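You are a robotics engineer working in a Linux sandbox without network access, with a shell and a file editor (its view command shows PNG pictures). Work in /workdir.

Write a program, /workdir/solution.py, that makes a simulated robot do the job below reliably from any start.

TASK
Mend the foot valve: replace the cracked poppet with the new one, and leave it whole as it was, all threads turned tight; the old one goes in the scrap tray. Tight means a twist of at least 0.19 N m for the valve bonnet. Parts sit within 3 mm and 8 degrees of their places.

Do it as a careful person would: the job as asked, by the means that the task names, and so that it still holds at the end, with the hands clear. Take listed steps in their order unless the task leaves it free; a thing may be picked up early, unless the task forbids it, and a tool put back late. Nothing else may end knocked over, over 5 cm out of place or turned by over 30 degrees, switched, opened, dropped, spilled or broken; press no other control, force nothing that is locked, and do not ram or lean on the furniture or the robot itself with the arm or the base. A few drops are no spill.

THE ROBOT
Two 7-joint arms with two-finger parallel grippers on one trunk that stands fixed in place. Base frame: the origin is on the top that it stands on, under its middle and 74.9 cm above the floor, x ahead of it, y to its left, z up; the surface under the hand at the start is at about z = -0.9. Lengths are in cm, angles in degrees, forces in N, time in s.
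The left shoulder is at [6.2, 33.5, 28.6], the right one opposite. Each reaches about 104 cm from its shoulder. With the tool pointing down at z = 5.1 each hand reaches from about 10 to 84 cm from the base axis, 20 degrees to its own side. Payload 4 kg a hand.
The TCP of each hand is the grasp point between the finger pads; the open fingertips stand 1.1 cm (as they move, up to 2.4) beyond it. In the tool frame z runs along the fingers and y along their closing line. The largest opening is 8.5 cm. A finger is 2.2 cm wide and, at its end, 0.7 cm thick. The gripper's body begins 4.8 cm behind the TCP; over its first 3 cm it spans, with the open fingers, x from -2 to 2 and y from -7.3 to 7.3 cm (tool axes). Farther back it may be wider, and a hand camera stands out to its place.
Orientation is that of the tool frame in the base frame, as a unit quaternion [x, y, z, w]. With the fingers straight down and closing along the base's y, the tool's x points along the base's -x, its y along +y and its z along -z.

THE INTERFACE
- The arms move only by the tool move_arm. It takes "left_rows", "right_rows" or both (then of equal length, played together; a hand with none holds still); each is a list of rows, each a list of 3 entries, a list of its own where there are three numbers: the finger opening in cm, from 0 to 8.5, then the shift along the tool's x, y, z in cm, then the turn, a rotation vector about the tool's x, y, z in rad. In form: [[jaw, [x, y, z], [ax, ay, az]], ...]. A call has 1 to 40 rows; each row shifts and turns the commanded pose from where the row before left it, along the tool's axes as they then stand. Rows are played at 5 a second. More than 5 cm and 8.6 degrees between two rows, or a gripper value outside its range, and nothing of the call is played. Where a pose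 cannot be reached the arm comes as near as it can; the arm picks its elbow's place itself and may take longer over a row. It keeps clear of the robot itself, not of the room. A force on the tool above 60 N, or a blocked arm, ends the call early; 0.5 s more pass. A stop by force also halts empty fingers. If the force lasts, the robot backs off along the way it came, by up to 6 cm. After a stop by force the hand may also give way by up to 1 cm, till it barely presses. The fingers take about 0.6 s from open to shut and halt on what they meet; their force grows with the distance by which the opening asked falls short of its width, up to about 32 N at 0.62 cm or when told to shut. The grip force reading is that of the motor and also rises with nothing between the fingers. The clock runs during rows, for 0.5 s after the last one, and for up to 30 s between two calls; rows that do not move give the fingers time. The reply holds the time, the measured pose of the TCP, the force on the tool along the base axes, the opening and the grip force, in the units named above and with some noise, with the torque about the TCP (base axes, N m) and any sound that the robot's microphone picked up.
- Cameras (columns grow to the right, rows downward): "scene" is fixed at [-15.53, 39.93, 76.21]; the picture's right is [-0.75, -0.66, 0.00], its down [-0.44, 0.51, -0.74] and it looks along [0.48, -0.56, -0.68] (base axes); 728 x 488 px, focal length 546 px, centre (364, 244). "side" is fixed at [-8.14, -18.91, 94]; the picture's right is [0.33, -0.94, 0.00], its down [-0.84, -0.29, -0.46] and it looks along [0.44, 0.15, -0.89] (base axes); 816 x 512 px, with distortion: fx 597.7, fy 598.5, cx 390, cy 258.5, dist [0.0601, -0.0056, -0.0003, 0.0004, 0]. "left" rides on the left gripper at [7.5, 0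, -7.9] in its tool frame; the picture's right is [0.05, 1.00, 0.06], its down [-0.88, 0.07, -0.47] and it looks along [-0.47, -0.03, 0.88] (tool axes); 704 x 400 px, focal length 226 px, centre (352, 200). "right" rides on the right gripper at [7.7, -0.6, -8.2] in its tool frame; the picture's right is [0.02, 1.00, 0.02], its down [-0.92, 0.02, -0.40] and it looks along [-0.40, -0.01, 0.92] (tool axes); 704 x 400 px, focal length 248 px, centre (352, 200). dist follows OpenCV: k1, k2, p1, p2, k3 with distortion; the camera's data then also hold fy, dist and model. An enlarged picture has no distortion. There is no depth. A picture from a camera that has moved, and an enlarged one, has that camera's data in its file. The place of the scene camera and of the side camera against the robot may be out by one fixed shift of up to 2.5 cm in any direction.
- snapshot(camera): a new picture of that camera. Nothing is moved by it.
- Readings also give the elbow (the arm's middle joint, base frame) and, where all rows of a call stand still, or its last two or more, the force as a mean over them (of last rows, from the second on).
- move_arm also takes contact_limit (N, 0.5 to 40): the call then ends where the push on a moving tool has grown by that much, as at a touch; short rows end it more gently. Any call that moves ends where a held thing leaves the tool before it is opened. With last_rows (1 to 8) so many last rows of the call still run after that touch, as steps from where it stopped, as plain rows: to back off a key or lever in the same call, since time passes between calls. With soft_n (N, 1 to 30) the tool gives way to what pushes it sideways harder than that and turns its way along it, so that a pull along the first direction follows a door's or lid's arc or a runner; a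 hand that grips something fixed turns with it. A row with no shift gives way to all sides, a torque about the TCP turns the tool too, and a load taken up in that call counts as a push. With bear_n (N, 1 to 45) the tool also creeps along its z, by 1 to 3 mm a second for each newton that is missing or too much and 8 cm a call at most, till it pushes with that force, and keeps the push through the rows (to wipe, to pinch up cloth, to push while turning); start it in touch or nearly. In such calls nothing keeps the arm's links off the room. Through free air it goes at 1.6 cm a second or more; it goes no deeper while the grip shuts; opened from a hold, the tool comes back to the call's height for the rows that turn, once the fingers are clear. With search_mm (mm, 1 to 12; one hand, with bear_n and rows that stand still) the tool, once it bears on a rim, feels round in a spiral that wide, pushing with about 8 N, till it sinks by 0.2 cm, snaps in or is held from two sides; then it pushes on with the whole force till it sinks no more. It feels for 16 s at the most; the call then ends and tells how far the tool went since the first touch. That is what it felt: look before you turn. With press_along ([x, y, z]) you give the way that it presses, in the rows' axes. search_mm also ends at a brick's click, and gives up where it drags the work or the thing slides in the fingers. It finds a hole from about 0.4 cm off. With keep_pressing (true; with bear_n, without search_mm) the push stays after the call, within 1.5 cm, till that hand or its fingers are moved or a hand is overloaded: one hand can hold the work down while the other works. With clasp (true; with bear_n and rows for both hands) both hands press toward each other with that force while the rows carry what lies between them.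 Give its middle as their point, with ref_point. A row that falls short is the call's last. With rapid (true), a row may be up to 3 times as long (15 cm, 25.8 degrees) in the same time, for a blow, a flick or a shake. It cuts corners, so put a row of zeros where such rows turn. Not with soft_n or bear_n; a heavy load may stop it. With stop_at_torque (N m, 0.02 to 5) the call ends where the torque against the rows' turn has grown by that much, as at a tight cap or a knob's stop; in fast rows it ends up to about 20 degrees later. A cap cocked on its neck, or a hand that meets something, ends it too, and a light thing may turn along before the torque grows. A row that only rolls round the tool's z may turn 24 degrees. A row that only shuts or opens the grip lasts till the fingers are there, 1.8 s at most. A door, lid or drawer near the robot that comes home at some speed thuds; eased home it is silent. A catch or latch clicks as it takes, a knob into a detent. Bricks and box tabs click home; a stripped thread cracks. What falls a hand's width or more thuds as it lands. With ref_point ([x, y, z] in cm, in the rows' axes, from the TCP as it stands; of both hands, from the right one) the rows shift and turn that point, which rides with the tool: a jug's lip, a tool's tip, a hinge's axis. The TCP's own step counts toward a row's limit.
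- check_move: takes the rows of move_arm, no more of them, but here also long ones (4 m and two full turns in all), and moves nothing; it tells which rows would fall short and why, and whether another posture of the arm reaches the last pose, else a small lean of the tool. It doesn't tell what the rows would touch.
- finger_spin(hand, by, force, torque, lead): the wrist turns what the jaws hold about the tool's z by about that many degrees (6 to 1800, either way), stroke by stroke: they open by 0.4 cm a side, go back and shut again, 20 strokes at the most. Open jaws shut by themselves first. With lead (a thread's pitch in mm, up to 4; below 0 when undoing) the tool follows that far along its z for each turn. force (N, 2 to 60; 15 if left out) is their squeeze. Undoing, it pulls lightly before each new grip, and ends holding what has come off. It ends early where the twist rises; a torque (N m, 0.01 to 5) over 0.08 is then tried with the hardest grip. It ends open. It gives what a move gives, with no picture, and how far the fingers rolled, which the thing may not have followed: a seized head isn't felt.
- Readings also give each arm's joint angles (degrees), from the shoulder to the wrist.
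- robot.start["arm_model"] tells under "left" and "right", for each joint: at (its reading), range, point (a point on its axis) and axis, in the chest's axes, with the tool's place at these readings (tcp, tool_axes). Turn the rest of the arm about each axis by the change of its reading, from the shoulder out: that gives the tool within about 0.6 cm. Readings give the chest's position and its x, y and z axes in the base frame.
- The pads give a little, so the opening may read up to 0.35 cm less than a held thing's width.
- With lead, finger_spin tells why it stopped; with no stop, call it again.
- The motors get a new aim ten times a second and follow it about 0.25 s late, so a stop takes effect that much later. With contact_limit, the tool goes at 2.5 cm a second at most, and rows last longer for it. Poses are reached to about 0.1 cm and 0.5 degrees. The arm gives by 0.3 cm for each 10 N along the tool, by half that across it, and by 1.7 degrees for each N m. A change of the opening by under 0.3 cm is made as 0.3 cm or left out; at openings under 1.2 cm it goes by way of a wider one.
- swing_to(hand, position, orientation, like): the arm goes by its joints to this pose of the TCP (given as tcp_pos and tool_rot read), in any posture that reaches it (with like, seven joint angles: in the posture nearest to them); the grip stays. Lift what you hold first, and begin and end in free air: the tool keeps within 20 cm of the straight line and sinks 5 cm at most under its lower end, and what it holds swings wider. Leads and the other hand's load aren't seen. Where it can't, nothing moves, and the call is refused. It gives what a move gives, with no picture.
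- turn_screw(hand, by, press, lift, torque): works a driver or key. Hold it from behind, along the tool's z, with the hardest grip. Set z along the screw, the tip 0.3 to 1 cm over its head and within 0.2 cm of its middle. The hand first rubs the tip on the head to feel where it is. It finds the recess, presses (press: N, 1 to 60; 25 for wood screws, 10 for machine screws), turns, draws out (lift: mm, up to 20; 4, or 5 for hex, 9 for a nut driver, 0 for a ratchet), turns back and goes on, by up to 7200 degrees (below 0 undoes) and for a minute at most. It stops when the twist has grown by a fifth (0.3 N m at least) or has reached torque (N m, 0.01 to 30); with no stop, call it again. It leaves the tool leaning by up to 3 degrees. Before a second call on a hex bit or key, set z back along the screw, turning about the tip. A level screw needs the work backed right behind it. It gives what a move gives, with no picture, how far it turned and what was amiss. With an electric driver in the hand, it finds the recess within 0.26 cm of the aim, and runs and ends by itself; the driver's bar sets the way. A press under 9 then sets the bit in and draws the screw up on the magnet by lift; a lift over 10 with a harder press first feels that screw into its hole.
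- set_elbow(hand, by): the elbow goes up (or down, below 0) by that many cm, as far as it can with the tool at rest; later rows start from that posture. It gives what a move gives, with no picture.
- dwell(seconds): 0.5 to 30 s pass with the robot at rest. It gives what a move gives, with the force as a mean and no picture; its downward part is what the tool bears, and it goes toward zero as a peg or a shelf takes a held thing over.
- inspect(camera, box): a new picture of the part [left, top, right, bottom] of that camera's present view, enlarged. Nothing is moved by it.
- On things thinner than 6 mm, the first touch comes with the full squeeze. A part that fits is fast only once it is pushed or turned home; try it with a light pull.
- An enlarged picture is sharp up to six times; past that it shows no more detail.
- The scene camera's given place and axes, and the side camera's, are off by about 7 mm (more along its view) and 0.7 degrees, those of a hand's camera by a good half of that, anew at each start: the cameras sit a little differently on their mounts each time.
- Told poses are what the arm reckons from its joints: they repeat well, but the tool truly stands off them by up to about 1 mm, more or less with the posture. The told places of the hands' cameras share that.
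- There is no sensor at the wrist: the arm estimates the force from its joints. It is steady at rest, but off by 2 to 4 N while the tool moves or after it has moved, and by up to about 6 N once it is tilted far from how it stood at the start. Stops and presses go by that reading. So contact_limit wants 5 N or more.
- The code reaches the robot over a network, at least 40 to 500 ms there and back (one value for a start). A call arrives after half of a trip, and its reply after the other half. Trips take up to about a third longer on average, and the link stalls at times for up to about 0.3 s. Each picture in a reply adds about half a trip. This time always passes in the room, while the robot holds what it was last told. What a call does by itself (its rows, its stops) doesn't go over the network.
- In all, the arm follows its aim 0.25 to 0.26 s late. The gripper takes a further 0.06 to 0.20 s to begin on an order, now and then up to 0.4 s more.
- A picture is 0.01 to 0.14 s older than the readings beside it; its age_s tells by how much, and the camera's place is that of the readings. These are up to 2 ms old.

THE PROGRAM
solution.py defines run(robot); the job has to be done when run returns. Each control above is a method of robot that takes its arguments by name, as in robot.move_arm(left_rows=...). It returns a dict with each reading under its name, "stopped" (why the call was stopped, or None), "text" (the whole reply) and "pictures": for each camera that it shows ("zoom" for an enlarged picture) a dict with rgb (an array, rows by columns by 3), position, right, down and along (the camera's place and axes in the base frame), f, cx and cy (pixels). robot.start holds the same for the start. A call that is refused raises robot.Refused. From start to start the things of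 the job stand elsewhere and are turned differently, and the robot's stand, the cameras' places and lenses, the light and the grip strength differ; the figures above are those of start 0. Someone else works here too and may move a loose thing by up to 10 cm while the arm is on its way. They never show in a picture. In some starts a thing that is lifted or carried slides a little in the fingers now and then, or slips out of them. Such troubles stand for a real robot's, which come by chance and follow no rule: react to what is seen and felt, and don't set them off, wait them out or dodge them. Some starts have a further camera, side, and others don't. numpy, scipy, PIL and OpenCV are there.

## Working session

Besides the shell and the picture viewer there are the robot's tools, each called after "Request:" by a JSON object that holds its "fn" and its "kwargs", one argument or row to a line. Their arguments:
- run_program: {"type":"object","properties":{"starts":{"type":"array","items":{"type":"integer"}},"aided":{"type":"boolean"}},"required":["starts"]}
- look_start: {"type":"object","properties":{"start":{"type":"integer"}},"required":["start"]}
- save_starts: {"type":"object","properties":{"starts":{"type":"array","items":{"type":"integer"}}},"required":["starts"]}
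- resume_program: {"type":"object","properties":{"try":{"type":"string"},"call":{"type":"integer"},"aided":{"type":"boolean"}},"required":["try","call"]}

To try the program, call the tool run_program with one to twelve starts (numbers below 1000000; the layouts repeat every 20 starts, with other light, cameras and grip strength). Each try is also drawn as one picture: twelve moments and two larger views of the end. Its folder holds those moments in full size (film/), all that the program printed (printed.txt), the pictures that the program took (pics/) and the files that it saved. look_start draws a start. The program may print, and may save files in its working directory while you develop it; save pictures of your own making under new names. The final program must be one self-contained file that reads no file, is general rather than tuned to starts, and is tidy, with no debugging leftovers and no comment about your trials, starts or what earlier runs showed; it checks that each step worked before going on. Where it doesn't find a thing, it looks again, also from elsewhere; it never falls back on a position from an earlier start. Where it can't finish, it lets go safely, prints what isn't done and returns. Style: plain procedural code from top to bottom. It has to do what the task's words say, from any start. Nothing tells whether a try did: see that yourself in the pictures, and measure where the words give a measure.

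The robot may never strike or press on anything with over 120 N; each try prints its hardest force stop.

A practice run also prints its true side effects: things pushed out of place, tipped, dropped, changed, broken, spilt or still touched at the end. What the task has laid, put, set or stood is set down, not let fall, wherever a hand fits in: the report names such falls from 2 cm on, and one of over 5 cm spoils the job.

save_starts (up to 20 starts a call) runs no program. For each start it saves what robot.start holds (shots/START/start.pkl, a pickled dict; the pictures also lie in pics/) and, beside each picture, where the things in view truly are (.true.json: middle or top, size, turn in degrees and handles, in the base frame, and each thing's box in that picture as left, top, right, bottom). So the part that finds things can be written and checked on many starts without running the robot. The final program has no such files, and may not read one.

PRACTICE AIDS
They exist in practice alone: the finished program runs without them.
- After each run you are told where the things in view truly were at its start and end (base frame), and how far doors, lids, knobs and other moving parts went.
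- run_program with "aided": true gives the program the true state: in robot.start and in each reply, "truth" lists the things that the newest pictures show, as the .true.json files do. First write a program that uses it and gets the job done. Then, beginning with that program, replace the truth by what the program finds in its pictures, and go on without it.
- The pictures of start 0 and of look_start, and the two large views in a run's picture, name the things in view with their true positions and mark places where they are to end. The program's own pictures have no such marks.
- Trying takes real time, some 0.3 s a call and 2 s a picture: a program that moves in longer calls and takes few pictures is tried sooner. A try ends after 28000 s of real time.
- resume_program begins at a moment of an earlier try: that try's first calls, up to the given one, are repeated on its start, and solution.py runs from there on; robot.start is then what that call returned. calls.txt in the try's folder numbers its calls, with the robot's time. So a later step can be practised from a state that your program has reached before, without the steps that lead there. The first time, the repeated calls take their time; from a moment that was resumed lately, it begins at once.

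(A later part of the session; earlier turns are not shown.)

View /tmp/m1.png

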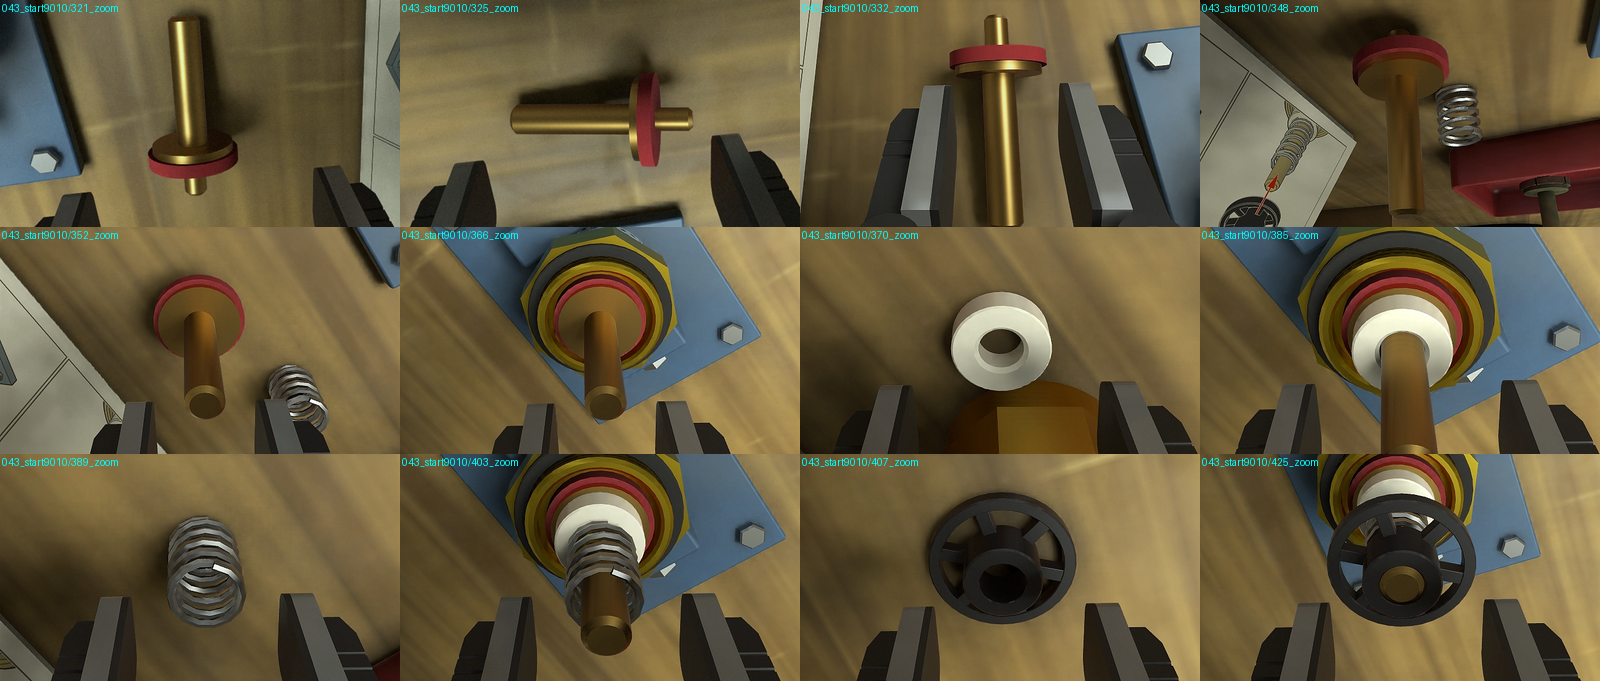

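View /tmp/m2.png

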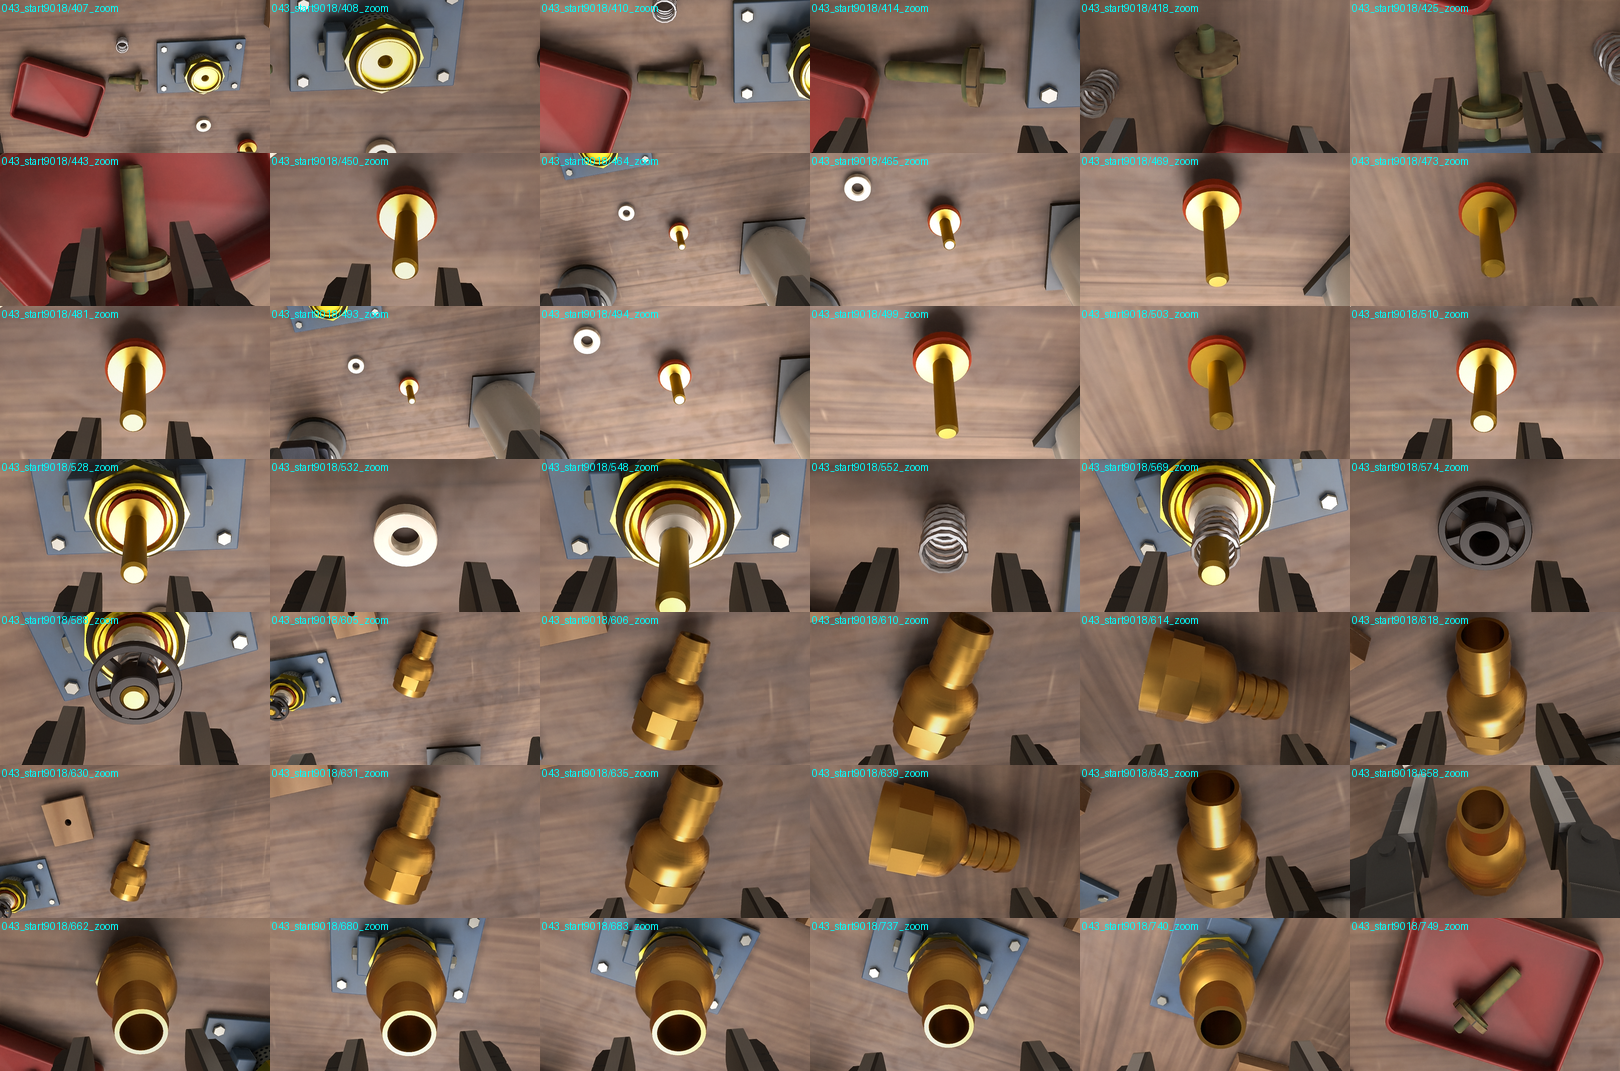

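View /workdir/runs/043_start9018/film.png

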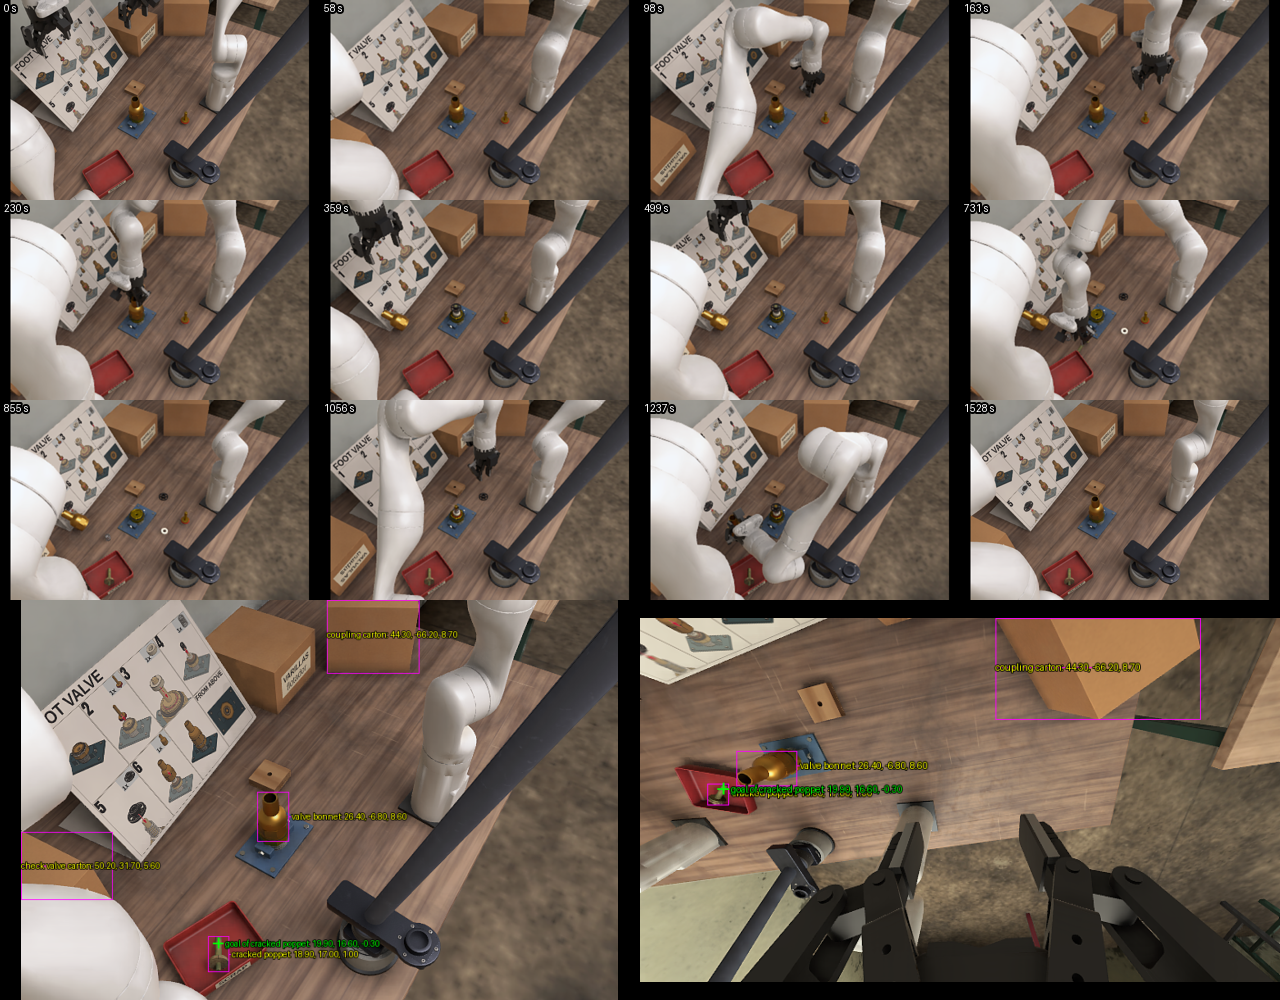

